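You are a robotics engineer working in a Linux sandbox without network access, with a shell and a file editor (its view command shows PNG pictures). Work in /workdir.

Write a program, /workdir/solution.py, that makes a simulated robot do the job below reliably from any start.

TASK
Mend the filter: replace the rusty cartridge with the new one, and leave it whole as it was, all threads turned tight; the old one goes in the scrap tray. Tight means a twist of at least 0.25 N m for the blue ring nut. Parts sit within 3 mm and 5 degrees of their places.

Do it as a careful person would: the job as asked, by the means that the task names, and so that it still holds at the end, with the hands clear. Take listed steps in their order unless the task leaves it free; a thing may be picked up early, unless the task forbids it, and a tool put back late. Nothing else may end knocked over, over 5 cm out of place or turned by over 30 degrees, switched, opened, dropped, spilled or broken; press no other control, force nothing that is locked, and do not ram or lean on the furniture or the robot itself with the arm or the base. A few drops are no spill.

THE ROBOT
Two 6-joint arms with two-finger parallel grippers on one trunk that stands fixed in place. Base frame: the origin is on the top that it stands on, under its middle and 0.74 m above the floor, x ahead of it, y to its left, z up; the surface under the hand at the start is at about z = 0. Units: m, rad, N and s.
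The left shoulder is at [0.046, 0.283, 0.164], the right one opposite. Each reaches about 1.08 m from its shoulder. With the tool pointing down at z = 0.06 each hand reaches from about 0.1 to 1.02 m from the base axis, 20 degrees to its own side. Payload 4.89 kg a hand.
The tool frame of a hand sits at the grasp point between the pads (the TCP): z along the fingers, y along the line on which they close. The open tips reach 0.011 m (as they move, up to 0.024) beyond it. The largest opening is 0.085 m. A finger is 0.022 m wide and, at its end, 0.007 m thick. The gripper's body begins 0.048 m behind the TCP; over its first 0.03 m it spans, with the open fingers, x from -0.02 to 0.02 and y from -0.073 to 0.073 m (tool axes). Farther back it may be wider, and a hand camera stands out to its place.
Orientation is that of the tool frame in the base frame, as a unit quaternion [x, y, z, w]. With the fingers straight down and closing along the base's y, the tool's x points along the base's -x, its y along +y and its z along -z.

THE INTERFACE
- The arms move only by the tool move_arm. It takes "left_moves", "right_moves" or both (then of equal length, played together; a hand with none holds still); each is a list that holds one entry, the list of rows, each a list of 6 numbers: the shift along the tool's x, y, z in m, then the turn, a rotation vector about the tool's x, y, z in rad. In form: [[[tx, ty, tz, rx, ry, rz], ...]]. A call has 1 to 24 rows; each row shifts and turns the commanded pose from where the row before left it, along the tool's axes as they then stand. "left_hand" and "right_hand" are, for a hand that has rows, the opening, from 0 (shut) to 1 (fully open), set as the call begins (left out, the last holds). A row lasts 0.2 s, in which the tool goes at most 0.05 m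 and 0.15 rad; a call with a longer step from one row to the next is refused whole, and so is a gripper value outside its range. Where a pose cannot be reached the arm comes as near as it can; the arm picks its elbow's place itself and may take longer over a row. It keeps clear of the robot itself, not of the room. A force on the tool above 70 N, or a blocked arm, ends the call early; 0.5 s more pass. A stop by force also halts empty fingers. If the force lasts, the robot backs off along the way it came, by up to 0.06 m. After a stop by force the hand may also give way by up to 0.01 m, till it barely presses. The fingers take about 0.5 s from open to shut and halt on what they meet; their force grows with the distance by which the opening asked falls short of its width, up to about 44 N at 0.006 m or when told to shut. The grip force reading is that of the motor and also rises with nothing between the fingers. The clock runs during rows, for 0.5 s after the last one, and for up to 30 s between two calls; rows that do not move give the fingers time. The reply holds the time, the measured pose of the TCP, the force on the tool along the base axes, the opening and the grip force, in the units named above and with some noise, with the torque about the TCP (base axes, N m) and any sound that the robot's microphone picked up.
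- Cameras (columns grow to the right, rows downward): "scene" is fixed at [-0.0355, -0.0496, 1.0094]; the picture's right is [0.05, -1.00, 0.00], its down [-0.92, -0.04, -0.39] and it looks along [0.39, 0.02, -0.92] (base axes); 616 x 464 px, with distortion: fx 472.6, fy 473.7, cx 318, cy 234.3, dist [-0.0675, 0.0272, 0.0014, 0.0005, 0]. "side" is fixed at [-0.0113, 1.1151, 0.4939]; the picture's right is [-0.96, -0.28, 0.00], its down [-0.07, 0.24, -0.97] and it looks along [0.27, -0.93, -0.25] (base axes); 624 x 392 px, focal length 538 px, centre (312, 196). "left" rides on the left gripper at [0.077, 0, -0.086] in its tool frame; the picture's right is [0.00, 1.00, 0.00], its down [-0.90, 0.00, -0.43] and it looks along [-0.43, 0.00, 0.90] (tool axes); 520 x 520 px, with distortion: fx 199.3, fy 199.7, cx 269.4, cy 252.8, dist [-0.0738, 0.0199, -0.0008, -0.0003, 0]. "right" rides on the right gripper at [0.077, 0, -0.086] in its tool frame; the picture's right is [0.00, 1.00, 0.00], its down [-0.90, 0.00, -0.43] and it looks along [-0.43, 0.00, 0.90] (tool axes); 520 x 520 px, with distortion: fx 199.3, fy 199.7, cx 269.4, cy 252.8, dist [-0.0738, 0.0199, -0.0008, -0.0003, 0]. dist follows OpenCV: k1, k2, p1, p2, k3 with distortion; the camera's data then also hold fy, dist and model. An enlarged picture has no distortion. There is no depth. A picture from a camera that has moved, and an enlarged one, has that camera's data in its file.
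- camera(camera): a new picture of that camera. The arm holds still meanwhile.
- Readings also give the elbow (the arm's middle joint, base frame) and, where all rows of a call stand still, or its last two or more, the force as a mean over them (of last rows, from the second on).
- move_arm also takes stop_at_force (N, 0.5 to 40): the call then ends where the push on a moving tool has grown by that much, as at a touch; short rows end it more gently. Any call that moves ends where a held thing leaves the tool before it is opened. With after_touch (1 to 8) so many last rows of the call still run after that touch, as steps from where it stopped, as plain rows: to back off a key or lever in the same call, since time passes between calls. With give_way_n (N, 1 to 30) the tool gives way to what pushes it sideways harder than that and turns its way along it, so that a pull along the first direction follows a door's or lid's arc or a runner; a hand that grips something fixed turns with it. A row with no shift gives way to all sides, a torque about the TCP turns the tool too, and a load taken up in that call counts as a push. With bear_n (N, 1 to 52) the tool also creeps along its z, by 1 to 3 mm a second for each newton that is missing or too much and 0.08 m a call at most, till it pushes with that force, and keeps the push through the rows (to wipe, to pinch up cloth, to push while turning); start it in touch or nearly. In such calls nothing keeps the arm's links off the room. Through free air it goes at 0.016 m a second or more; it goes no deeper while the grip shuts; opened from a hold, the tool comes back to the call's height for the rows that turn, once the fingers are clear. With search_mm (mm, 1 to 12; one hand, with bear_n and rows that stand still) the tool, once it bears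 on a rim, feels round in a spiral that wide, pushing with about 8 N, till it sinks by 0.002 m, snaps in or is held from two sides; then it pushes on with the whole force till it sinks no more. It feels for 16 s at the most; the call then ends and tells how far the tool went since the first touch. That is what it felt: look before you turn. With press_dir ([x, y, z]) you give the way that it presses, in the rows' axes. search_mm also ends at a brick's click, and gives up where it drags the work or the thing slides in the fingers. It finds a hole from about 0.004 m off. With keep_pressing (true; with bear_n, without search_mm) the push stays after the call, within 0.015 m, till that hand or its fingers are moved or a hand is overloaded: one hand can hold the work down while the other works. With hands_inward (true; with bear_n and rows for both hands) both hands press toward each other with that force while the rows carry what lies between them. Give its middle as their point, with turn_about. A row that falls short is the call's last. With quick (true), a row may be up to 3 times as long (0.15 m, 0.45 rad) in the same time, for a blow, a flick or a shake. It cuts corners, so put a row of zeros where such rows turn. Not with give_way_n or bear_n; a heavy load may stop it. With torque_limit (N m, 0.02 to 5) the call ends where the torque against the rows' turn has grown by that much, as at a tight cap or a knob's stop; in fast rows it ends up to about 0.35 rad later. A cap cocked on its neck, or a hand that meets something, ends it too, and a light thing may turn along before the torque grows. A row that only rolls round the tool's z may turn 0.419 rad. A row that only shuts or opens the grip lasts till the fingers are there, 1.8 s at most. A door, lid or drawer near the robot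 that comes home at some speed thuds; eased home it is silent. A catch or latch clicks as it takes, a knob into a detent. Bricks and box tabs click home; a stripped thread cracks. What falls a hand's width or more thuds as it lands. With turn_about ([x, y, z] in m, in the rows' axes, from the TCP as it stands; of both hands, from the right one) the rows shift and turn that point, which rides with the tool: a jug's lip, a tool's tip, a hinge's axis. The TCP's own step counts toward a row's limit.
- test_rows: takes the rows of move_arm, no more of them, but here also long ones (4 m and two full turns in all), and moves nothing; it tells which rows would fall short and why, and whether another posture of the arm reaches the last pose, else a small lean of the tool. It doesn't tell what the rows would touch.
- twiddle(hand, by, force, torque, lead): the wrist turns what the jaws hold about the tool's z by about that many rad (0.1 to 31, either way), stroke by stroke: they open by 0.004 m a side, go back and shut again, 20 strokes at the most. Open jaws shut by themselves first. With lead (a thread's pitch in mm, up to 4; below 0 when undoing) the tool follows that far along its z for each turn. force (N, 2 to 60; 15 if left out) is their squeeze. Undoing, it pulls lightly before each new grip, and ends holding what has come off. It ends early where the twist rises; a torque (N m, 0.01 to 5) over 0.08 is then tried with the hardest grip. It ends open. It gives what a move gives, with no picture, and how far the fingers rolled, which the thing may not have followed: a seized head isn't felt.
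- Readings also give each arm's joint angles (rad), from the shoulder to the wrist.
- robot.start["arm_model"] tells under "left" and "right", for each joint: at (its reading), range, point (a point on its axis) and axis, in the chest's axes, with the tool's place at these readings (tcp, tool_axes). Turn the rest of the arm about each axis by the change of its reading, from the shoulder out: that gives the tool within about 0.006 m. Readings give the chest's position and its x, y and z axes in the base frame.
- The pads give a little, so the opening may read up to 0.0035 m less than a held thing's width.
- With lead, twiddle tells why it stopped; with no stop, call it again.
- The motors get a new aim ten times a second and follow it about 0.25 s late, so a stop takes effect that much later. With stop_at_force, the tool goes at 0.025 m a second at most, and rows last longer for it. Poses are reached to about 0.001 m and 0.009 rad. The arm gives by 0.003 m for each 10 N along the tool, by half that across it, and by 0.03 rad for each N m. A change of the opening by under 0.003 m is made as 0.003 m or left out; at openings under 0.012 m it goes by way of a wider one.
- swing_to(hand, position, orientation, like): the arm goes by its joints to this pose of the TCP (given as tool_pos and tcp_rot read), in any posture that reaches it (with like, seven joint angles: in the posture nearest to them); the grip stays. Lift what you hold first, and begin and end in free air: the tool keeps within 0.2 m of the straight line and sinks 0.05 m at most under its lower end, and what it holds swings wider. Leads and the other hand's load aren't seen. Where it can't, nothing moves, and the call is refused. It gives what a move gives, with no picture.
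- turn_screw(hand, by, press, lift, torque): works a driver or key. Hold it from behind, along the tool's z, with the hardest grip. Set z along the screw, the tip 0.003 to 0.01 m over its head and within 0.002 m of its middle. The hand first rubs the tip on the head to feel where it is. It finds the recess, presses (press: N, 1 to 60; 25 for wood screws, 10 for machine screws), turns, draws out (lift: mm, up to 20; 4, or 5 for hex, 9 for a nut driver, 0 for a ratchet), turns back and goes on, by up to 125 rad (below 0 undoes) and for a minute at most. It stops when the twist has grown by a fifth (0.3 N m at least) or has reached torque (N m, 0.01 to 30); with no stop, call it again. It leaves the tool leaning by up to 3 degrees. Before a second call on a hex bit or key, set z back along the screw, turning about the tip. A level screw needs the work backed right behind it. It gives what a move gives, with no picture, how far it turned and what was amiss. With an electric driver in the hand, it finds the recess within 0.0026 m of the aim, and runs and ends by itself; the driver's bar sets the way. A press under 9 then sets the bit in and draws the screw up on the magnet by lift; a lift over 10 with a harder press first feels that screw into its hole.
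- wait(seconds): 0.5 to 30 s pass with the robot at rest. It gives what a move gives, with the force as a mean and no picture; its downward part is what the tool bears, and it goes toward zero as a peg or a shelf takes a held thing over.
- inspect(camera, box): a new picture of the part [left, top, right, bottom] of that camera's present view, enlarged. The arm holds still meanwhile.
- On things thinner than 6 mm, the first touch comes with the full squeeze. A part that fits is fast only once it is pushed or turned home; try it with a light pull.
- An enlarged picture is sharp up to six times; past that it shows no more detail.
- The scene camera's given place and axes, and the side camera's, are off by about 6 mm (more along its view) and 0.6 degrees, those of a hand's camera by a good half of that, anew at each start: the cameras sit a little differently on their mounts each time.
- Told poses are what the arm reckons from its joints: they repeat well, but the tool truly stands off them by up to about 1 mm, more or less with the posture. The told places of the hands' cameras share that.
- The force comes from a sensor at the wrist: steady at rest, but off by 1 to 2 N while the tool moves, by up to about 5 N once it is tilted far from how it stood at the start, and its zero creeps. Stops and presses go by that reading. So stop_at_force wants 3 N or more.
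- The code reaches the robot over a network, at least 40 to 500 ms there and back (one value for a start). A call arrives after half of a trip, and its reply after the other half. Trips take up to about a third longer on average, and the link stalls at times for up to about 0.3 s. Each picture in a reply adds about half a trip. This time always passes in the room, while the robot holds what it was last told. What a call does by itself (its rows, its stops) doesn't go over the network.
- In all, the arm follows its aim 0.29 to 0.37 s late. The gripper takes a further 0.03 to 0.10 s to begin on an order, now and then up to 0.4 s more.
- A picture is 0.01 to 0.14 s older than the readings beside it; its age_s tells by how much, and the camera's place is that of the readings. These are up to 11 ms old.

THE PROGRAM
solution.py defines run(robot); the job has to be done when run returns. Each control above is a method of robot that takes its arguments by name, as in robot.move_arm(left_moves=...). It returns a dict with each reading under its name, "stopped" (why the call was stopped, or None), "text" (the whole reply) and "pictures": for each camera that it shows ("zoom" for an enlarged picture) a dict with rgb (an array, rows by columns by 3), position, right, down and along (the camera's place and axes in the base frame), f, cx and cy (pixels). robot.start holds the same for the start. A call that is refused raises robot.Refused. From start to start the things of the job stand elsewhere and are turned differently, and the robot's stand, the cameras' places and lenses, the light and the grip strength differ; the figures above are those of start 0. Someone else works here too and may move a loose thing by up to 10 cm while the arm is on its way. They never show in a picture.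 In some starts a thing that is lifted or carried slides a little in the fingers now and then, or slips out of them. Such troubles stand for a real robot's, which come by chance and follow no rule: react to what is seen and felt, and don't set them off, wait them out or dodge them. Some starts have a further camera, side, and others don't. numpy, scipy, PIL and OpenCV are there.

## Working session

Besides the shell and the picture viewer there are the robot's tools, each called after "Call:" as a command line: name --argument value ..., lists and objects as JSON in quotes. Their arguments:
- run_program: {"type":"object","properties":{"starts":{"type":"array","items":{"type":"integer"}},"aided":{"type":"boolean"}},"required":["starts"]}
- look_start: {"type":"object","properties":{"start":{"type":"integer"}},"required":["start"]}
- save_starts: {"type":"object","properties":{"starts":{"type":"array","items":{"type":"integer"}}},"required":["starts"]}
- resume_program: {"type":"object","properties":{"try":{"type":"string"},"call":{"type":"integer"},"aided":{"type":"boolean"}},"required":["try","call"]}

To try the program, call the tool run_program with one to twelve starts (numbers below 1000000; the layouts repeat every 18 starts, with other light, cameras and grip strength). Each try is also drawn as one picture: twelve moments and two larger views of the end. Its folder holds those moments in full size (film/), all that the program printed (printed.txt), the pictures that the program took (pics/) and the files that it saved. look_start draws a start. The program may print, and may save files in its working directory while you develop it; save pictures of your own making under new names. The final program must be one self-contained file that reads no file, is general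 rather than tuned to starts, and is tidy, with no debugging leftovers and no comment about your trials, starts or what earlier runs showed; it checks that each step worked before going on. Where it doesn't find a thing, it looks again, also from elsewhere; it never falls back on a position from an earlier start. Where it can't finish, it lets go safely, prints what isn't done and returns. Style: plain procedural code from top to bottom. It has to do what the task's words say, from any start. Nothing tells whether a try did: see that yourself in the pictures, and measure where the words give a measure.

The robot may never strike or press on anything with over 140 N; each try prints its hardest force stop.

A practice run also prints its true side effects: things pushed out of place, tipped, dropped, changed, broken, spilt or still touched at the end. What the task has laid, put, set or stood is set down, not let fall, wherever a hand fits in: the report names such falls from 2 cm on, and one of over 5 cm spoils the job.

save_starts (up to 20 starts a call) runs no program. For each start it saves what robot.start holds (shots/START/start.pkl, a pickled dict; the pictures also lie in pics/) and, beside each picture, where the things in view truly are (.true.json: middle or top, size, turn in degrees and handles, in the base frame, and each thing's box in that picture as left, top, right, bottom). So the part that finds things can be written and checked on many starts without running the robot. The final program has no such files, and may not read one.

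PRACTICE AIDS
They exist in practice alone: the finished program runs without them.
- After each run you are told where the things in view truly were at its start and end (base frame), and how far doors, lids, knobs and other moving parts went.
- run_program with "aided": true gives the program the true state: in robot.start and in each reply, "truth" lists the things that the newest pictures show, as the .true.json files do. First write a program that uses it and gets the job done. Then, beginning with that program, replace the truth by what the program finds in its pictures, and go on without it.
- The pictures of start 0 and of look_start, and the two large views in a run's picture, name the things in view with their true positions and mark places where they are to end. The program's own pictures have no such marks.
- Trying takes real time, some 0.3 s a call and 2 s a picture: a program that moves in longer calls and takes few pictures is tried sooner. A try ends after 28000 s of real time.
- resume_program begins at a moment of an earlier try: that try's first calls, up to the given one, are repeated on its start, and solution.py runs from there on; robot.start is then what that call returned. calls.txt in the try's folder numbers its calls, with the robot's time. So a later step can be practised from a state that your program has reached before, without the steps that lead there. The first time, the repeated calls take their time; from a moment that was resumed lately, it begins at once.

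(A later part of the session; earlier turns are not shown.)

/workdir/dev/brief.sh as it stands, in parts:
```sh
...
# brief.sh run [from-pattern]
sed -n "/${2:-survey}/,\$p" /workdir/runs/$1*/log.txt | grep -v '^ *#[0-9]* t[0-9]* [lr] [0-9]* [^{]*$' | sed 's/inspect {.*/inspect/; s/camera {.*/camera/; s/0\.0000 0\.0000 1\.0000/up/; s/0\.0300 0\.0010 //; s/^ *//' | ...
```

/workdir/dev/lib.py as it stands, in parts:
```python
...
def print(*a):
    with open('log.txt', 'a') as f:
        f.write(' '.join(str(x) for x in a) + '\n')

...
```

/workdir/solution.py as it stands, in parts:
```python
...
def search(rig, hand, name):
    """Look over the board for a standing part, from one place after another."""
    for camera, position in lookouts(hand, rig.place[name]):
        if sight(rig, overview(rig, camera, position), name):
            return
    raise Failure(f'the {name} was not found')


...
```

```bash
cd /workdir && cp dev/main_v2.py solution.py && python - <<'EOF'
import re,collections
g=collections.defaultdict(dict)
for l in open('runs/023_start0/raw.txt'):
    h,x,y,z,t=l.split(' ',4)
    m=re.search(r'short by ([\d.]+) m',t)
    g[(h,z)][(float(x),float(y))]=('%3d'%(1000*float(m.group(1))) if m else '  ?') if 'would fall short' in t else '  .'
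for k,v in g.items():
    print(k); ys=sorted({y for _,y in v},reverse=True)
    print('     '+' '.join('%3d'%round(100*y) for y in ys))
    for x in sorted({x for x,_ in v}): print('%.2f '%x+' '.join(v[(x,y)] for y in ys))
EOF
sed -n 5p runs/023_start0/raw.txt | cut -c1-300
```

```text
('left', '0.045')
      40  35  30  25  20  15  10   5   0  -5 -10 -15 -20 -25 -30 -35 -40
0.15  62  29 187 101   .   .   .   .   .   .   . 170  24  51  60  59  73
0.20  31 193 109  51   .   .   .   .   .   .   .   . 127 174 160 173 122
0.25  76  86  40   .   .   .   .   .   .   .   .   .   . 123 124  92  25
0.30   .   .   .   .   .   .   .   .   .   .   .   .   .   .  22   .  37
0.35   .   .   .   .   .   .   .   .   .   .   .   .   .   .   .  37  90
0.40   .   .   .   .   .   .   .   .   .   .   .   .   .   .   .  38  88
0.45   .   .   .   .   .   .   .   .   .   .   .   .   .   .   .   4  52
0.50   .   .   .   .   .   .   .   .   .   .   .   .   .   .   .  30  75
('left', '0.25')
      40  35  30  25  20  15  10   5   0  -5 -10 -15 -20 -25 -30 -35 -40
0.15  62  29   .   .   .   .   .   .   .   .   .   .  24  51  60  59  73
0.20  31   .   .   .   .   .   .   .   .   .   .   .   .   .   .   .   .
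0.25   .   .   .   .   .   .   .   .   .   .   .   .   .   .   .   .  25
0.30   .   .   .   .   .   .   .   .   .   .   .   .   .   .   .   .  37
0.35   .   .   .   .   .   .   .   .   .   .   .   .   .   .   .  37  90
0.40   .   .   .   .   .   .   .   .   .   .   .   .   .   .   .  38  88
0.45   .   .   .   .   .   .   .   .   .   .   .   .   .   .   .   4  52
0.50   .   .   .   .   .   .   .   .   .   .   .   .   .   .   .  30  75
('right', '0.045')
      40  35  30  25  20  15  10   5   0  -5 -10 -15 -20 -25 -30 -35 -40
0.15  71  57  60  51  24 169   .   .   .   .   .   .   . 103 190  31  64
0.20 120 172 160 173 123   .   .   .   .   .   .   .   .  54 110 195  32
0.25  21  92 124 122   .   .   .   .   .   .   .   .   .   .  42  86  74
0.30  35   .  22   .   .   .   .   .   .   .   .   .   .   .   .   .   .
0.35  87  34   .   .   .   .   .   .   .   .   .   .   .   .   .   .   .
0.40  88  38   .   .   .   .   .   .   .   .   .   .   .   .   .   .   .
0.45  51   .   .   .   .   .   .   .   .   .   .   .   .   .   .   .   .
0.50  75  28   .   .   .   .   .   .   .   .   .   .   .   .   .   .   .
('right', '0.25')
      40  35  30  25  20  15  10   5   0  -5 -10 -15 -20 -25 -30 -35 -40
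0.15  71  57  60  51  24   .   .   .   .   .   .   .   .   .   .  31  64
0.20   .   .   .   .   .   .   .   .   .   .   .   .   .   .   .   .  32
0.25  21   .   .   .   .   .   .   .   .   .   .   .   .   .   .   .   .
0.30  35   .   .   .   .   .   .   .   .   .   .   .   .   .   .   .   .
0.35  87  34   .   .   .   .   .   .   .   .   .   .   .   .   .   .   .
0.40  88  38   .   .   .   .   .   .   .   .   .   .   .   .   .   .   .
0.45  51   .   .   .   .   .   .   .   .   .   .   .   .   .   .   .   .
0.50  75  28   .   .   .   .   .   .   .   .   .   .   .   .   .   .   .
left 0.15 0.20 0.045 'every row is in reach'
```

```bash
cd /workdir && for d in runs/01[6-9]* runs/02[012]*; do [ -f $d/log.txt ] && echo "$d $(grep -E '= spot new cartridge' $d/log.txt | sed 's/.*-> (\[\([-0-9.]*\) \([-0-9.]*\).*/\1,\2/' | cut -c1-5,7-12 | uniq | tr '\n' ' ' | cut -c1-70) | $(grep -E '= spot tray' $d/log.txt | sed 's/.*-> (\[\([-0-9.]*\) \([-0-9.]*\).*/\1,\2/' | cut -c1-5,7-13 | uniq | tr '\n' ' '| cut -c1-70)"; done; sed -n 1,8p runs/023_start0/raw.txt | cut -c1-330; grep -E '^left 0.(15|20|25) 0.(25|30) 0.045' runs/023_start0/raw.txt | cut -c1-330
```

```text
runs/016_start22 0.204,0.228  | 0.303,-0.175 
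runs/017_start22 0.204,0.228 0.205,0.228 0.299,0.055 0.299,0.054  | 0.303,-0.175 0.314,-0.172 
runs/017_start23 0.208,0.171 0.210,0.170 0.249,-0.04 0.248,-0.04  | 0.255,-0.271 0.258,-0.270 
runs/018_start101 0.252,0.204 0.242,0.194 0.244,0.198 0.298,0.003 0.297,0.003  | 0.313,-0.217 0.307,-0.221 0.311,-0.221 
runs/018_start102 0.276,0.167 0.262,0.175 0.261,0.178 0.298,0.005 0.298,0.004  | 0.317,-0.235 0.307,-0.223 0.313,-0.221 
runs/018_start103 0.254,0.232 0.248,0.224 0.246,0.224 0.247,-0.04 0.248,-0.04  | 0.265,-0.261 0.257,-0.275 0.263,-0.269 
runs/018_start104 0.252,0.224 0.248,0.212 0.247,0.212 0.297,0.004 0.298,0.004  | 0.311,-0.213 0.307,-0.223 0.315,-0.221 
runs/018_start105 0.228,0.262 0.226,0.260 0.226,0.262 0.299,0.004 0.298,0.004  | 0.305,-0.217 0.305,-0.225 0.313,-0.221 
runs/018_start106 0.232,0.210 0.242,0.202 0.241,0.205 0.248,0.055 0.248,0.053  | 0.247,-0.162 0.255,-0.174 0.263,-0.170 
runs/019_start107 0.226,0.193 0.224,0.192 0.297,0.004 0.298,0.006  | 0.299,-0.219 0.305,-0.221 0.313,-0.219 
runs/019_start108 0.238,0.165 0.236,0.161 0.235,0.161 0.248,0.004 0.248,0.005  | 0.261,-0.217 0.255,-0.223 0.263,-0.219 
runs/019_start109 0.215,0.191 0.225,0.195 0.220,0.195 0.297,0.006 0.298,0.006  | 0.302,-0.223 0.312,-0.221 
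runs/019_start110 0.248,0.190 0.244,0.184 0.297,-0.04 0.296,-0.04  | 0.307,-0.265 0.305,-0.275 0.309,-0.269 
runs/019_start111 0.188,0.194 0.184,0.200 0.181,0.201 0.248,0.056 0.250,0.055  | 0.259,-0.177 0.255,-0.173 0.257,-0.171 
runs/019_start112 0.216,0.226 0.206,0.226 0.203,0.228 0.296,0.054 0.297,0.055  | 0.317,-0.177 0.305,-0.175 0.313,-0.171 
runs/019_start113 0.213,0.186 0.211,0.172 0.209,0.171 0.248,-0.04 0.249,-0.04  | 0.264,-0.252 0.254,-0.272 0.264,-0.270 
runs/019_start114 0.278,0.160 0.268,0.158 0.267,0.157 0.297,0.003 0.297,0.005  | 0.313,-0.220 0.303,-0.224 0.311,-0.220 
runs/019_start115 0.174,0.206 0.176,0.188 0.178,0.190 0.249,0.055 0.248,0.055  | 0.249,-0.155 0.259,-0.175 0.263,-0.169 
runs/019_start116 0.257,0.198 0.251,0.214 0.251,0.213 0.298,0.003 0.298,0.005  | 0.306,-0.240 0.306,-0.224 0.312,-0.222 
runs/019_start117 0.214,0.218 0.216,0.220 0.217,0.221 0.298,0.004 0.298,0.006  | 0.301,-0.225 0.307,-0.225 0.313,-0.221 
runs/019_start118 0.271,0.263 0.261,0.245 0.262,0.248 0.298,0.055 0.296,0.055  | 0.320,-0.155 0.304,-0.173 0.312,-0.169 
runs/020_start30 0.256,0.180 0.262,0.177  | 0.297,-0.213 
runs/020_start31 0.238,0.205 0.247,0.221  | 0.249,-0.287 
runs/020_start32 0.248,0.216 0.247,0.212  | 0.305,-0.211 
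runs/020_start33 0.220,0.264 0.225,0.264  | 0.301,-0.221 
runs/020_start34 0.252,0.194 0.241,0.205 0.240,0.204  | 0.267,-0.185 
runs/020_start35 0.220,0.194 0.224,0.193  | 0.299,-0.221 
runs/021_start36 0.248,0.170 0.236,0.162  | 0.269,-0.215 0.255,-0.223 0.253,-0.221 
runs/021_start37 0.232,0.208 0.220,0.194  | 0.315,-0.211 0.305,-0.223 0.305,-0.221 0.307,-0.223 
runs/021_start38 0.255,0.181 0.245,0.181  | 0.312,-0.269 0.304,-0.273 0.306,-0.273 0.304,-0.271 
runs/021_start39 0.182,0.204 0.182,0.198  | 0.255,-0.167 0.253,-0.173 0.255,-0.173 0.253,-0.173 0.255,-0.171 
runs/021_start40 0.204,0.224 0.206,0.228  | 0.303,-0.177 0.305,-0.173 0.305,-0.171 
runs/021_start41 0.213,0.179 0.211,0.173 0.209,0.172  | 0.264,-0.262 0.256,-0.272 0.256,-0.270 0.264,-0.270 0.258,-0.270 
runs/022_start200 0.244,0.184 0.244,0.182 0.245,0.184 0.297,-0.04  | 0.303,-0.269 0.305,-0.273 0.305,-0.271 0.313,-0.271 0.307,-0.271 
runs/022_start201 0.178,0.192 0.184,0.198 0.181,0.201 0.247,0.055 0.248,0.055  | 0.249,-0.183 0.255,-0.175 0.257,-0.175 0.257,-0.171 0.265,-0.171 0.257
runs/022_start202 0.198,0.228 0.204,0.226 0.205,0.227 0.298,0.054 0.297,0.054  | 0.295,-0.171 0.305,-0.177 0.303,-0.175 0.303,-0.173 0.311,-0.171 0.305
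runs/022_start203 0.208,0.169 0.210,0.169 0.209,0.172 0.248,-0.04  | 0.261,-0.271 0.255,-0.273 0.255,-0.271 0.265,-0.269 0.257,-0.271 
runs/022_start204 0.274,0.162 0.268,0.158 0.298,0.004 0.298,0.005  | 0.313,-0.215 0.305,-0.223 0.305,-0.225 0.303,-0.221 0.313,-0.221 0.305
runs/022_start205 0.172,0.208 0.178,0.188 0.178,0.190 0.248,0.055 0.247,0.054  | 0.245,-0.154 0.255,-0.172 0.253,-0.172 0.263,-0.170 0.257,-0.172 
runs/022_start206 0.252,0.222 0.252,0.214 0.251,0.214 0.296,0.004 0.298,0.005  | 0.305,-0.215 0.305,-0.223 0.305,-0.221 0.313,-0.219 0.307,-0.219 
runs/022_start207 0.218,0.228 0.218,0.222 0.215,0.222 0.297,0.005 0.299,0.004  | 0.305,-0.219 0.305,-0.223 0.305,-0.221 0.315,-0.221 0.307,-0.221 
left 0.15 0.40 0.045 "left hand would fall short: row 1, 2 (row 1: the arm would meet the robot's body; short by 0.062 m and 0.0 rad; no clear posture reaches the last pose from here)"
left 0.15 0.35 0.045 "left hand would fall short: row 1, 2 (row 1: the arm would meet the robot's body; short by 0.029 m and 0.0 rad; no clear posture reaches the last pose from here)"
left 0.15 0.30 0.045 "left hand would fall short: row 2 (row 2: the arm would meet the robot's body; short by 0.187 m and 0.0 rad; no clear posture reaches the last pose from here; it does with the tool turned by [0.367, 0.367, 0.0] rad about the base axes)"
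left 0.15 0.25 0.045 "left hand would fall short: row 2 (row 2: the arm would meet the robot's body; short by 0.101 m and 0.0 rad; no clear posture reaches the last pose from here; it does with the tool turned by [0.192, 0.192, 0.0] rad about the base axes)"
left 0.15 0.20 0.045 'every row is in reach'
left 0.15 0.15 0.045 'every row is in reach'
left 0.15 0.10 0.045 'every row is in reach'
left 0.15 0.05 0.045 'every row is in reach'
left 0.15 0.30 0.045 "left hand would fall short: row 2 (row 2: the arm would meet the robot's body; short by 0.187 m and 0.0 rad; no clear posture reaches the last pose from here; it does with the tool turned by [0.367, 0.367, 0.0] rad about the base axes)"
left 0.15 0.25 0.045 "left hand would fall short: row 2 (row 2: the arm would meet the robot's body; short by 0.101 m and 0.0 rad; no clear posture reaches the last pose from here; it does with the tool turned by [0.192, 0.192, 0.0] rad about the base axes)"
left 0.20 0.30 0.045 "left hand would fall short: row 2 (row 2: the arm would meet the robot's body; short by 0.109 m and 0.0 rad; no clear posture reaches the last pose from here; it does with the tool turned by [0.0, 0.524, 0.0] rad about the base axes)"
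left 0.20 0.25 0.045 "left hand would fall short: row 2 (row 2: the arm would meet the robot's body; short by 0.051 m and 0.0 rad; no clear posture reaches the last pose from here; it does with the tool turned by [0.0, 0.262, 0.0] rad about the base axes)"
left 0.25 0.30 0.045 "left hand would fall short: row 2 (row 2: the arm would meet the robot's body; short by 0.04 m and 0.0 rad; no clear posture reaches the last pose from here; it does with the tool turned by [0.0, 0.262, 0.0] rad about the base axes)"
left 0.25 0.25 0.045 'every row is in reach'
```

```bash
cd /workdir && for d in runs/022*; do echo "$d $(grep -E '= short_of' $d/log.txt | sed 's/.*-> //' | awk '$1<0.02{printf "%.1f ", 1000*$1}')"; done; grep -B3 -A12 -m1 'slipped' runs/018_start106/log.txt | sed 's/^ *//' | cut -c1-330
```

```text
runs/022_start200 2.1 -0.0 0.1 15.0 0.3 0.1 0.1 -2.6 
runs/022_start201 2.0 -0.1 -0.1 0.0 0.0 -0.1 -0.1 -1.8 -1.8 
runs/022_start202 1.8 -0.1 0.2 15.6 0.1 0.2 0.2 -1.8 -1.8 
runs/022_start203 2.1 0.1 -0.2 15.4 -0.1 -0.1 -0.1 -1.8 -1.8 
runs/022_start204 2.1 0.1 0.5 16.4 -0.2 0.0 0.0 -2.3 -2.3 
runs/022_start205 1.8 0.0 0.1 0.0 0.0 -0.1 -0.1 -2.0 -2.0 
runs/022_start206 2.0 -0.1 0.1 15.5 -0.1 -0.2 -0.2 -2.3 -2.3 
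runs/022_start207 1.7 -0.3 -0.5 -0.7 -0.7 -0.1 -0.1 -2.3 -2.3 
> insert right new cartridge
#198 t353 r 6 [0.3851 0.0943 0.1801] R[0.2 0.0 -0.1] F [0.0 0.2 0.0] Tz -0.01 w 0.0139 gf 20.2  
#199 t354 r 7 [0.2859 0.0647 0.1808] R[0.0 -0.5 -0.1] F [0.4 0.4 0.8] Tz -0.01 w 0.0068 gf 0.0  ['heard: thud', 'stopped in row 5 (right hand): the held thing left the tool; the commanded pose is now the measured one']
!! insert Failure('the plug slipped out of the fingers')
> let_go 
#200 camera {'camera': 'right'} 
#201 t356 r 2 [0.2858 0.0646 0.1808] R[-0.1 -0.5 -0.1] F [0.7 -0.1 0.5] Tz -0.02 w 0.0219 gf 0.1 {'right_hand': 0.256} 
#202 t358 r 2 [0.2857 0.0645 0.1897] R[-0.1 -0.5 -0.1] F [0.4 0.3 -0.4] Tz -0.01 w 0.0219 gf 0.0  
#203 camera {'camera': 'right'} 
#204 camera {'camera': 'scene'} 
> find right new cartridge
#205 t359 r 2 [0.2507 0.0538 0.1900] R[0.3 0.3 -0.1] F [0.3 0.4 0.6] Tz -0.02 w 0.0219 gf 0.1  
#206 t360 r 2 [0.2497 0.0538 0.1694] R[-0.2 -0.2 -0.2] F [-0.5 0.5 0.2] Tz 0.01 w 0.0219 gf 0.1  
#207 inspect {'camera': 'right', 'box': [208, 205, 334, 330]} 
= spot new cartridge [0.2501 0.0538 0.0530] 0.0300 0.0010 -> ([0.2481 0.0538 0.0530], 0.7386)
= fit_outline new cartridge [0.2481 0.0538 0.0530] -> ([0.2499 0.0543 0.0530], [0.0000 0.0000 1.0000], 1.0000)
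```

```bash
cd /workdir && sed -n '/> fit_part left/,/> fit_part right/p' runs/022_start204/log.txt | sed 's/^ *//; s/inspect {.*/inspect/' | cut -c1-420 | tail -42
```

```text
#169 t306 r 3 [0.3534 -0.2213 0.3496] R[-0.2 0.2 -0.2] F [0.4 0.3 -0.5] Tz -0.03 w 0.0851 gf 0.0  
#170 t307 r 6 [0.3803 -0.4198 0.3500] R[0.1 0.2 0.1] F [0.7 0.7 -0.7] Tz -0.01 w 0.0851 gf 0.0  
> find left spigot
#171 t310 l 11 [0.2995 0.0051 0.3481] R[0.1 0.0 0.0] F [0.5 1.4 -0.3] Tz 0.01 w 0.0851 gf 0.1  
#172 t312 l 7 [0.3012 0.0048 0.1218] R[0.1 0.0 0.0] F [1.1 0.8 0.1] Tz 0.01 w 0.0851 gf 0.0  
#173 inspect
= spot spigot [0.2999 0.0052 0.0530] 0.0300 0.0010 -> ([0.2984 0.0037 0.0530], 0.9965)
= fit_outline spigot [0.2984 0.0037 0.0530] 2 -> ([0.2994 0.0041 0.0530], 1.0000)
= find left spigot -> [0.2994 0.0041 0.0530]
> pick_up left new cartridge
> find left new cartridge
#174 t314 l 3 [0.3008 0.0052 0.1905] R[0.1 0.0 0.0] F [0.8 0.6 -0.5] Tz -0.01 w 0.0851 gf 0.0  
#175 t316 l 5 [0.2679 0.1581 0.1885] R[-0.1 0.0 0.0] F [0.9 0.4 -0.1] Tz 0.01 w 0.0851 gf 0.1  
#176 t317 l 3 [0.2681 0.1579 0.1287] R[-0.1 0.0 0.0] F [0.9 1.2 0.4] Tz 0.03 w 0.0851 gf 0.1  
#177 inspect
= spot new cartridge [0.2680 0.1580 0.0120] 0.0300 0.0010 -> ([0.2680 0.1580 0.0120], 0.7874)
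= fit_outline new cartridge [0.2680 0.1580 0.0120] 2 -> ([0.2691 0.1582 0.0120], 1.0000)
= find left new cartridge -> [0.2691 0.1582 0.0120]
#178 t318 l 2 [0.2692 0.1588 0.1127] R[-0.1 0.0 0.0] F [1.2 0.8 -0.4] Tz 0.01 w 0.0532 gf 0.1 {'left_hand': 0.624} 
#179 t321 l 12 [0.2695 0.1584 0.0687] R[-0.1 0.0 0.0] F [1.0 1.0 -0.6] Tz 0.0 w 0.0532 gf 0.1 {'stop_at_force': 6} 
#180 t323 l 4 [0.2695 0.1584 0.0687] R[-0.1 0.0 0.0] F [1.0 1.1 -0.7] Tz 0.0 w 0.0272 gf 18.9 {'left_hand': 0.259} 
#181 t325 l 5 [0.2693 0.1581 0.0838] R[-0.1 0.0 0.0] F [1.2 0.8 -0.8] Tz 0.0 w 0.0272 gf 18.7 {'stop_at_force': 6} 
= pick_up left new cartridge -> True
> insert left spigot
#182 t327 l 4 [0.2691 0.1586 0.1535] R[-0.1 0.0 0.0] F [0.4 0.9 -0.9] Tz 0.0 w 0.0272 gf 18.9  
#183 t329 l 8 [0.3002 0.0034 0.1535] R[0.2 0.0 0.0] F [0.8 0.4 -0.6] Tz 0.01 w 0.0272 gf 18.8  
#184 t330 l 2 [0.2996 0.0041 0.1531] R[0.2 0.0 0.0] F [1.1 0.3 -0.5] Tz 0.0 w 0.0272 gf 18.4  
= short_of left [0.2994 0.0041 0.0530] -> 0.0434
#185 t332 l 14 [0.3001 0.0040 0.1261] R[0.2 0.0 0.0] F [1.2 0.9 -0.7] Tz -0.01 w 0.0272 gf 18.4 {'stop_at_force': 4} ["stopped in row 9 (left hand): the force on the tool changed by as much as was asked; the commanded pose now lies on the row's line, as far along as th"]
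= short_of left [0.2994 0.0041 0.0530] -> 0.0164
#186 t348 l 4 [0.3012 0.0050 0.1095] R[0.1 0.2 -0.1] F [0.8 1.4 -0.1] Tz 0.02 w 0.0272 gf 18.6 {'bear_n': 8, 'search_mm': 4} ['the left tool went since the first touch: [0.0009, 0.0004, -0.0002]', 'stopped in row 4 (left hand): it sank and bears again, or is held from two sides; the commanded pose is now the measured one']
= short_of left [0.2994 0.0041 0.0530] -> -0.0002
> release left
#187 t349 l 3 [0.3012 0.0050 0.1094] R[0.1 0.2 -0.1] F [1.0 1.1 0.1] Tz 0.02 w 0.0484 gf 0.0 {'left_hand': 0.565} 
#188 t351 l 5 [0.3014 0.0041 0.1696] R[0.1 0.2 -0.1] F [0.9 0.5 -0.5] Tz 0.02 w 0.0484 gf 0.1  
> find left new cartridge
#189 t352 l 2 [0.2995 0.0049 0.1694] R[0.1 0.2 -0.1] F [0.6 0.5 0.0] Tz 0.01 w 0.0484 gf 0.0  
#190 inspect
= spot new cartridge [0.2994 0.0041 0.0530] 0.0300 0.0010 -> ([0.2984 0.0041 0.0530], 0.7228)
= fit_outline new cartridge [0.2984 0.0041 0.0530] 2 -> ([0.2999 0.0041 0.0530], 1.0000)
= find left new cartridge -> [0.2999 0.0041 0.0530]
> fit_part right plug
```

```bash
cd /workdir && awk '/> locate/{c++} c>=1 && c<=3' runs/021_start40/log.txt | sed 's/^ *//; s/ water .*//; s/{.camera.*}//; s/new [^;]*;//; s/rusty [^;]*;//; s/brass [^;]*;//' | cut -c1-250 | head -80
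```

```text
> locate right dome
#126 t242 r 3 [0.3840 -0.0217 0.2996] R[0.3 -0.0 0.2] F [0.1 -0.1 -0.4] Tz -0.01 w 0.0492 gf 0.1  
#127 t243 r 2 [0.4234 -0.0212 0.3003] R[0.3 0.1 -0.3] F [-0.6 0.1 -0.5] Tz 0.0 w 0.0852 gf 0.1 {'right_hand': 1.0} 
#128 camera   red [0.301, 0.055, 0.124] 0; clear [0.438, -0.065, 0.037] 99; blue [0.413, -0.043, 0.041] 92;  
#129 t245 r 4 [0.4965 -0.1166 0.3007] R[-0.2 -0.3 0.3] F [-0.1 0.0 -0.2] Tz -0.01 w 0.0852 gf 0.1  
#130 t246 r 3 [0.4950 -0.1164 0.2498] R[0.1 0.1 -0.1] F [0.0 -0.1 -0.2] Tz -0.01 w 0.0852 gf 0.1  
#131 inspect   red [0.301, 0.055, 0.124] 0; clear [0.438, -0.065, 0.037] 99; blue [0.413, -0.043, 0.041] 92;  scrap [0.305, -0.17, 0.027] 0;
#132 t248 r 4 [0.4358 -0.0466 0.2498] R[-0.1 -0.0 -0.2] F [0.0 -0.2 -0.4] Tz 0.0 w 0.0852 gf 0.1  
#133 inspect   red [0.301, 0.055, 0.124] 0; clear [0.438, -0.065, 0.037] 99; blue [0.413, -0.043, 0.041] 92;  
#134 t250 r 4 [0.4956 0.0243 0.2501] R[-0.1 0.1 -0.1] F [0.1 -0.2 -0.3] Tz 0.0 w 0.0852 gf 0.2  
#135 inspect   red [0.301, 0.055, 0.124] 0; clear [0.438, -0.065, 0.037] 99; blue [0.413, -0.043, 0.041] 92; 
= fit_patches ((, ), (, ), (, )) dome [0.4186 -0.0464 0.0270] -> ([0.4058 -0.0354 0.0407], [0.7488 -0.6623 -0.0248])
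= locate right dome -> ([0.4040 -0.0338 0.0466], [0.7406 -0.6551 -0.1494])
> stand_up right dome [0.4040 -0.0338 0.0466] [0.7406 -0.6551 -0.1494]
#136 t253 r 10 [0.4655 -0.0878 0.2503] R[-0.1 0.1 69.6] F [0.0 0.2 -0.4] Tz 0.0 w 0.058 gf 0.1 {'right_hand': 0.682} 
#137 t256 r 10 [0.4650 -0.0878 0.2504] R[-0.3 -20.1 138.5] F [0.9 -0.4 0.8] Tz 0.02 w 0.058 gf 0.2  
#138 t257 r 4 [0.4640 -0.0876 0.1402] R[-0.3 -20.1 138.4] F [0.8 -0.4 1.0] Tz 0.03 w 0.058 gf 0.1  
#139 t263 r 24 [0.4654 -0.0888 0.0490] R[-0.3 -20.1 138.4] F [0.6 -0.2 0.7] Tz 0.03 w 0.058 gf 0.0 {'stop_at_force': 4} 
#140 t264 r 4 [0.4655 -0.0888 0.0492] R[-0.2 -20.0 138.4] F [0.7 -0.4 1.1] Tz 0.03 w 0.04 gf 17.8 {'right_hand': 0.4} 
#141 t266 r 5 [0.4652 -0.0888 0.0640] R[-0.2 -20.0 138.4] F [1.0 -0.1 -0.6] Tz 0.02 w 0.04 gf 18.0 {'stop_at_force': 6} 
#142 t268 r 9 [0.4650 -0.0874 0.2430] R[0.3 -19.8 138.7] F [0.7 0.1 1.0] Tz 0.04 w 0.034 gf 0.0  ['heard: thud', 'stopped in row 8 (right hand): the held thing left the tool; the commanded pose is now the measured one']
truth  red [0.301, 0.055, 0.124] 0; clear [0.434, -0.06, 0.04] 104; blue [0.433, -0.059, 0.043] 118;  scrap [0.305, -0.17, 0.027] 0;
!! stand_up Failure('the dome slipped out of the fingers')
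!! recover Failure('the dome slipped out of the fingers')
> let_go 
#143 t270 r 2 [0.4650 -0.0875 0.2428] R[0.3 -19.8 138.7] F [0.7 0.0 0.5] Tz 0.03 w 0.0492 gf 0.1 {'right_hand': 0.576} 
#144 t271 r 2 [0.4649 -0.0875 0.2500] R[0.3 -19.8 138.7] F [0.2 -0.2 0.1] Tz -0.01 w 0.0492 gf 0.1  
> recover right dome
> locate right dome
#145 t272 r 3 [0.4649 -0.0874 0.3005] R[0.3 -19.8 138.7] F [1.0 0.1 0.1] Tz 0.04 w 0.0492 gf 0.0  
#146 t275 r 10 [0.4649 -0.0872 0.3004] R[-0.1 -0.1 69.3] F [-0.1 0.1 -0.5] Tz 0.01 w 0.0492 gf 0.1  
#147 t277 r 10 [0.4650 -0.0873 0.3002] R[-0.1 -0.1 0.1] F [0.4 0.2 -0.1] Tz 0.0 w 0.0492 gf 0.1  
#148 t278 r 2 [0.5048 -0.0869 0.2999] R[-0.1 0.0 0.1] F [-0.5 -0.3 -0.2] Tz -0.03 w 0.0852 gf 0.2 {'right_hand': 1.0} 
#149 camera   red [0.301, 0.055, 0.124] 0; clear [0.434, -0.06, 0.04] 104; blue [0.433, -0.059, 0.043] 118;  scrap [0.305, -0.17, 0.027] 0;
#150 t280 r 3 [0.5159 -0.1347 0.3001] R[0.2 -0.0 0.1] F [0.1 0.6 0.1] Tz 0.0 w 0.0852 gf 0.1  
#151 t281 r 3 [0.5158 -0.1332 0.2492] R[0.1 0.2 -0.5] F [0.2 0.1 -0.1] Tz -0.01 w 0.0852 gf 0.1  
#152 inspect   red [0.301, 0.055, 0.124] 0; clear [0.434, -0.06, 0.04] 104; blue [0.433, -0.059, 0.043] 118;  scrap [0.305, -0.17, 0.027] 0;
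#153 t283 r 4 [0.4559 -0.0643 0.2500] R[-0.1 0.0 0.0] F [0.6 -0.1 -0.4] Tz -0.01 w 0.0852 gf 0.1  
#154 inspect   red [0.301, 0.055, 0.124] 0; clear [0.434, -0.06, 0.04] 104; blue [0.433, -0.059, 0.043] 118; 
#155 t285 r 4 [0.5158 0.0064 0.2500] R[-0.1 0.0 0.0] F [-0.2 0.0 -0.4] Tz -0.01 w 0.0852 gf 0.0  
#156 inspect   red [0.301, 0.055, 0.124] 0; clear [0.434, -0.06, 0.04] 104; blue [0.433, -0.059, 0.043] 118; 
= fit_patches ((, ), (, ), (, )) dome [0.4390 -0.0639 0.0270] -> ([0.4266 -0.0527 0.0470], [0.6734 -0.6015 -0.4299])
= locate right dome -> ([0.4009 -0.0297 0.0466], [0.7374 -0.6587 -0.1494])
> stand_up right dome [0.4009 -0.0297 0.0466] [0.7374 -0.6587 -0.1494]
#157 t288 r 10 [0.4613 -0.0845 0.2500] R[-0.1 -0.3 69.2] F [0.5 0.4 -0.5] Tz 0.0 w 0.058 gf 0.1 {'right_hand': 0.682} 
#158 t291 r 10 [0.4614 -0.0835 0.2504] R[0.1 -19.7 138.3] F [0.8 -0.2 0.2] Tz 0.04 w 0.058 gf 0.1  
#159 t292 r 4 [0.4608 -0.0835 0.1395] R[0.0 -20.2 138.3] F [0.5 -0.1 0.8] Tz 0.04 w 0.058 gf 0.0  
#160 t298 r 24 [0.4616 -0.0841 0.0485] R[0.0 -20.2 138.3] F [0.7 -0.1 0.9] Tz 0.05 w 0.058 gf 0.0 {'stop_at_force': 4} 
#161 t300 r 4 [0.4617 -0.0841 0.0487] R[0.0 -20.2 138.3] F [0.6 -0.2 1.1] Tz 0.04 w 0.0392 gf 18.6 {'right_hand': 0.4} 
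#162 t301 r 5 [0.4616 -0.0841 0.0629] R[0.0 -20.2 138.3] F [0.9 -0.3 -0.5] Tz 0.03 w 0.0392 gf 18.0 {'stop_at_force': 6} 
#163 t304 r 9 [0.4619 -0.0842 0.2508] R[0.0 -20.2 138.3] F [1.1 -0.4 0.0] Tz 0.03 w 0.0392 gf 17.9  
#164 t306 r 10 [0.4617 -0.0837 0.2503] R[-0.1 0.2 69.2] F [0.4 -0.2 -1.2] Tz 0.0 w 0.0392 gf 17.8  
#165 t309 r 10 [0.4624 -0.0844 0.2518] R[0.1 0.1 -0.2] F [-0.4 -0.2 -1.1] Tz 0.01 w 0.0392 gf 18.2  
= free_spot dome (0.1400, -0.2600) -> [0.4455 -0.0944 0.0120]
> put_down right [0.4455 -0.0944 0.0120] R[0.0 70.0 -80.2]
#166 t310 r 2 [0.4624 -0.0844 0.2518] R[0.1 0.1 -0.2] F [-0.4 -0.3 -0.9] Tz 0.0 w 0.0392 gf 18.2  
#167 t312 r 2 [0.4623 -0.0844 0.2516] R[0.1 -0.3 0.3] F [-0.2 -0.1 -1.2] Tz 0.0 w 0.0392 gf 18.7  
#168 t315 r 14 [0.4455 -0.0949 0.2520] R[-0.0 69.7 -80.5] F [1.6 2.5 1.2] Tz 0.29 w 0.0392 gf 17.5  
#169 t317 r 6 [0.4445 -0.0933 0.1311] R[0.2 70.2 -79.9] F [1.9 2.0 2.0] Tz 0.31 w 0.0392 gf 18.0  
#170 t320 r 24 [0.4453 -0.0936 0.0970] R[0.3 70.3 -79.9] F [1.3 2.3 2.8] Tz 0.28 w 0.0392 gf 18.7 {'stop_at_force': 4} ["stopped in row 11 (right hand): the force on the tool changed by as much as was asked; the commanded pose now lies on the row's l
truth  red [0.301, 0.055, 0.124] 0; clear [0.444, -0.084, 0.06] 12; blue [0.445, -0.091, 0.024] 3;  scrap [0.305, -0.17, 0.027] 0;
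> release right
#171 t321 r 3 [0.4453 -0.0936 0.0970] R[0.3 70.3 -79.9] F [1.7 2.2 2.0] Tz 0.3 w 0.0604 gf 0.0 {'right_hand': 0.706} 
#172 t323 r 4 [0.4544 -0.1493 0.1172] R[0.3 70.3 -79.9] F [1.6 2.3 1.8] Tz 0.28 w 0.0604 gf 0.0  
> locate right dome
#173 t325 r 6 [0.4551 -0.1485 0.3002] R[0.3 70.3 -79.9] F [1.9 1.9 1.7] Tz 0.29 w 0.0604 gf 0.1  
#174 t328 r 11 [0.4554 -0.1493 0.3003] R[-0.1 -0.1 -39.9] F [0.1 0.2 -0.9] Tz 0.01 w 0.0604 gf 0.1  
#175 t329 r 6 [0.4553 -0.1489 0.3001] R[-0.1 0.5 -0.2] F [0.0 -0.3 -0.4] Tz 0.01 w 0.0604 gf 0.2  
#176 t330 r 2 [0.4942 -0.1486 0.2997] R[-0.1 -0.2 0.3] F [-0.6 0.2 -0.4] Tz -0.01 w 0.0852 gf 0.1 {'right_hand': 1.0} 
#177 camera   red [0.301, 0.055, 0.124] 0; clear [0.445, -0.093, 0.058] 0; blue [0.445, -0.093, 0.023] 0;  scrap [0.305, -0.17, 0.027] 0;
#178 t332 r 2 [0.5163 -0.1736 0.3000] R[0.5 -0.2 -0.2] F [-0.3 0.4 -0.5] Tz 0.01 w 0.0852 gf 0.1  
#179 t333 r 3 [0.5165 -0.1736 0.2502] R[-0.1 0.3 -0.2] F [-0.2 -0.1 0.1] Tz 0.0 w 0.0852 gf 0.1  
#180 inspect   red [0.301, 0.055, 0.124] 0; clear [0.445, -0.093, 0.058] 0; blue [0.445, -0.093, 0.023] 0;  scrap [0.305, -0.17, 0.027] 0;
#181 t335 r 4 [0.4556 -0.1035 0.2497] R[-0.1 -0.2 0.3] F [0.3 -0.2 -0.1] Tz 0.0 w 0.0852 gf 0.0  
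#182 inspect   red [0.301, 0.055, 0.124] 0; clear [0.445, -0.093, 0.058] 0; blue [0.445, -0.093, 0.023] 0;  scrap [0.305, -0.17, 0.027] 0;
#183 t336 r 4 [0.5161 -0.0330 0.2492] R[-0.1 0.1 -0.3] F [-0.6 -0.3 -0.5] Tz 0.01 w 0.0852 gf 0.1  
#184 inspect   red [0.301, 0.055, 0.124] 0; clear [0.445, -0.093, 0.058] 0; blue [0.445, -0.093, 0.023] 0; 
= fit_patches ((, ), (, ), (, )) dome [0.4393 -0.1033 0.0270] -> ([0.4461 -0.0924 0.0293], [-0.0000 0.0000 -1.0000])
= locate right dome -> ([0.4461 -0.0924 0.0083], [0.0000 0.0000 1.0000])
> take_off right dome
```

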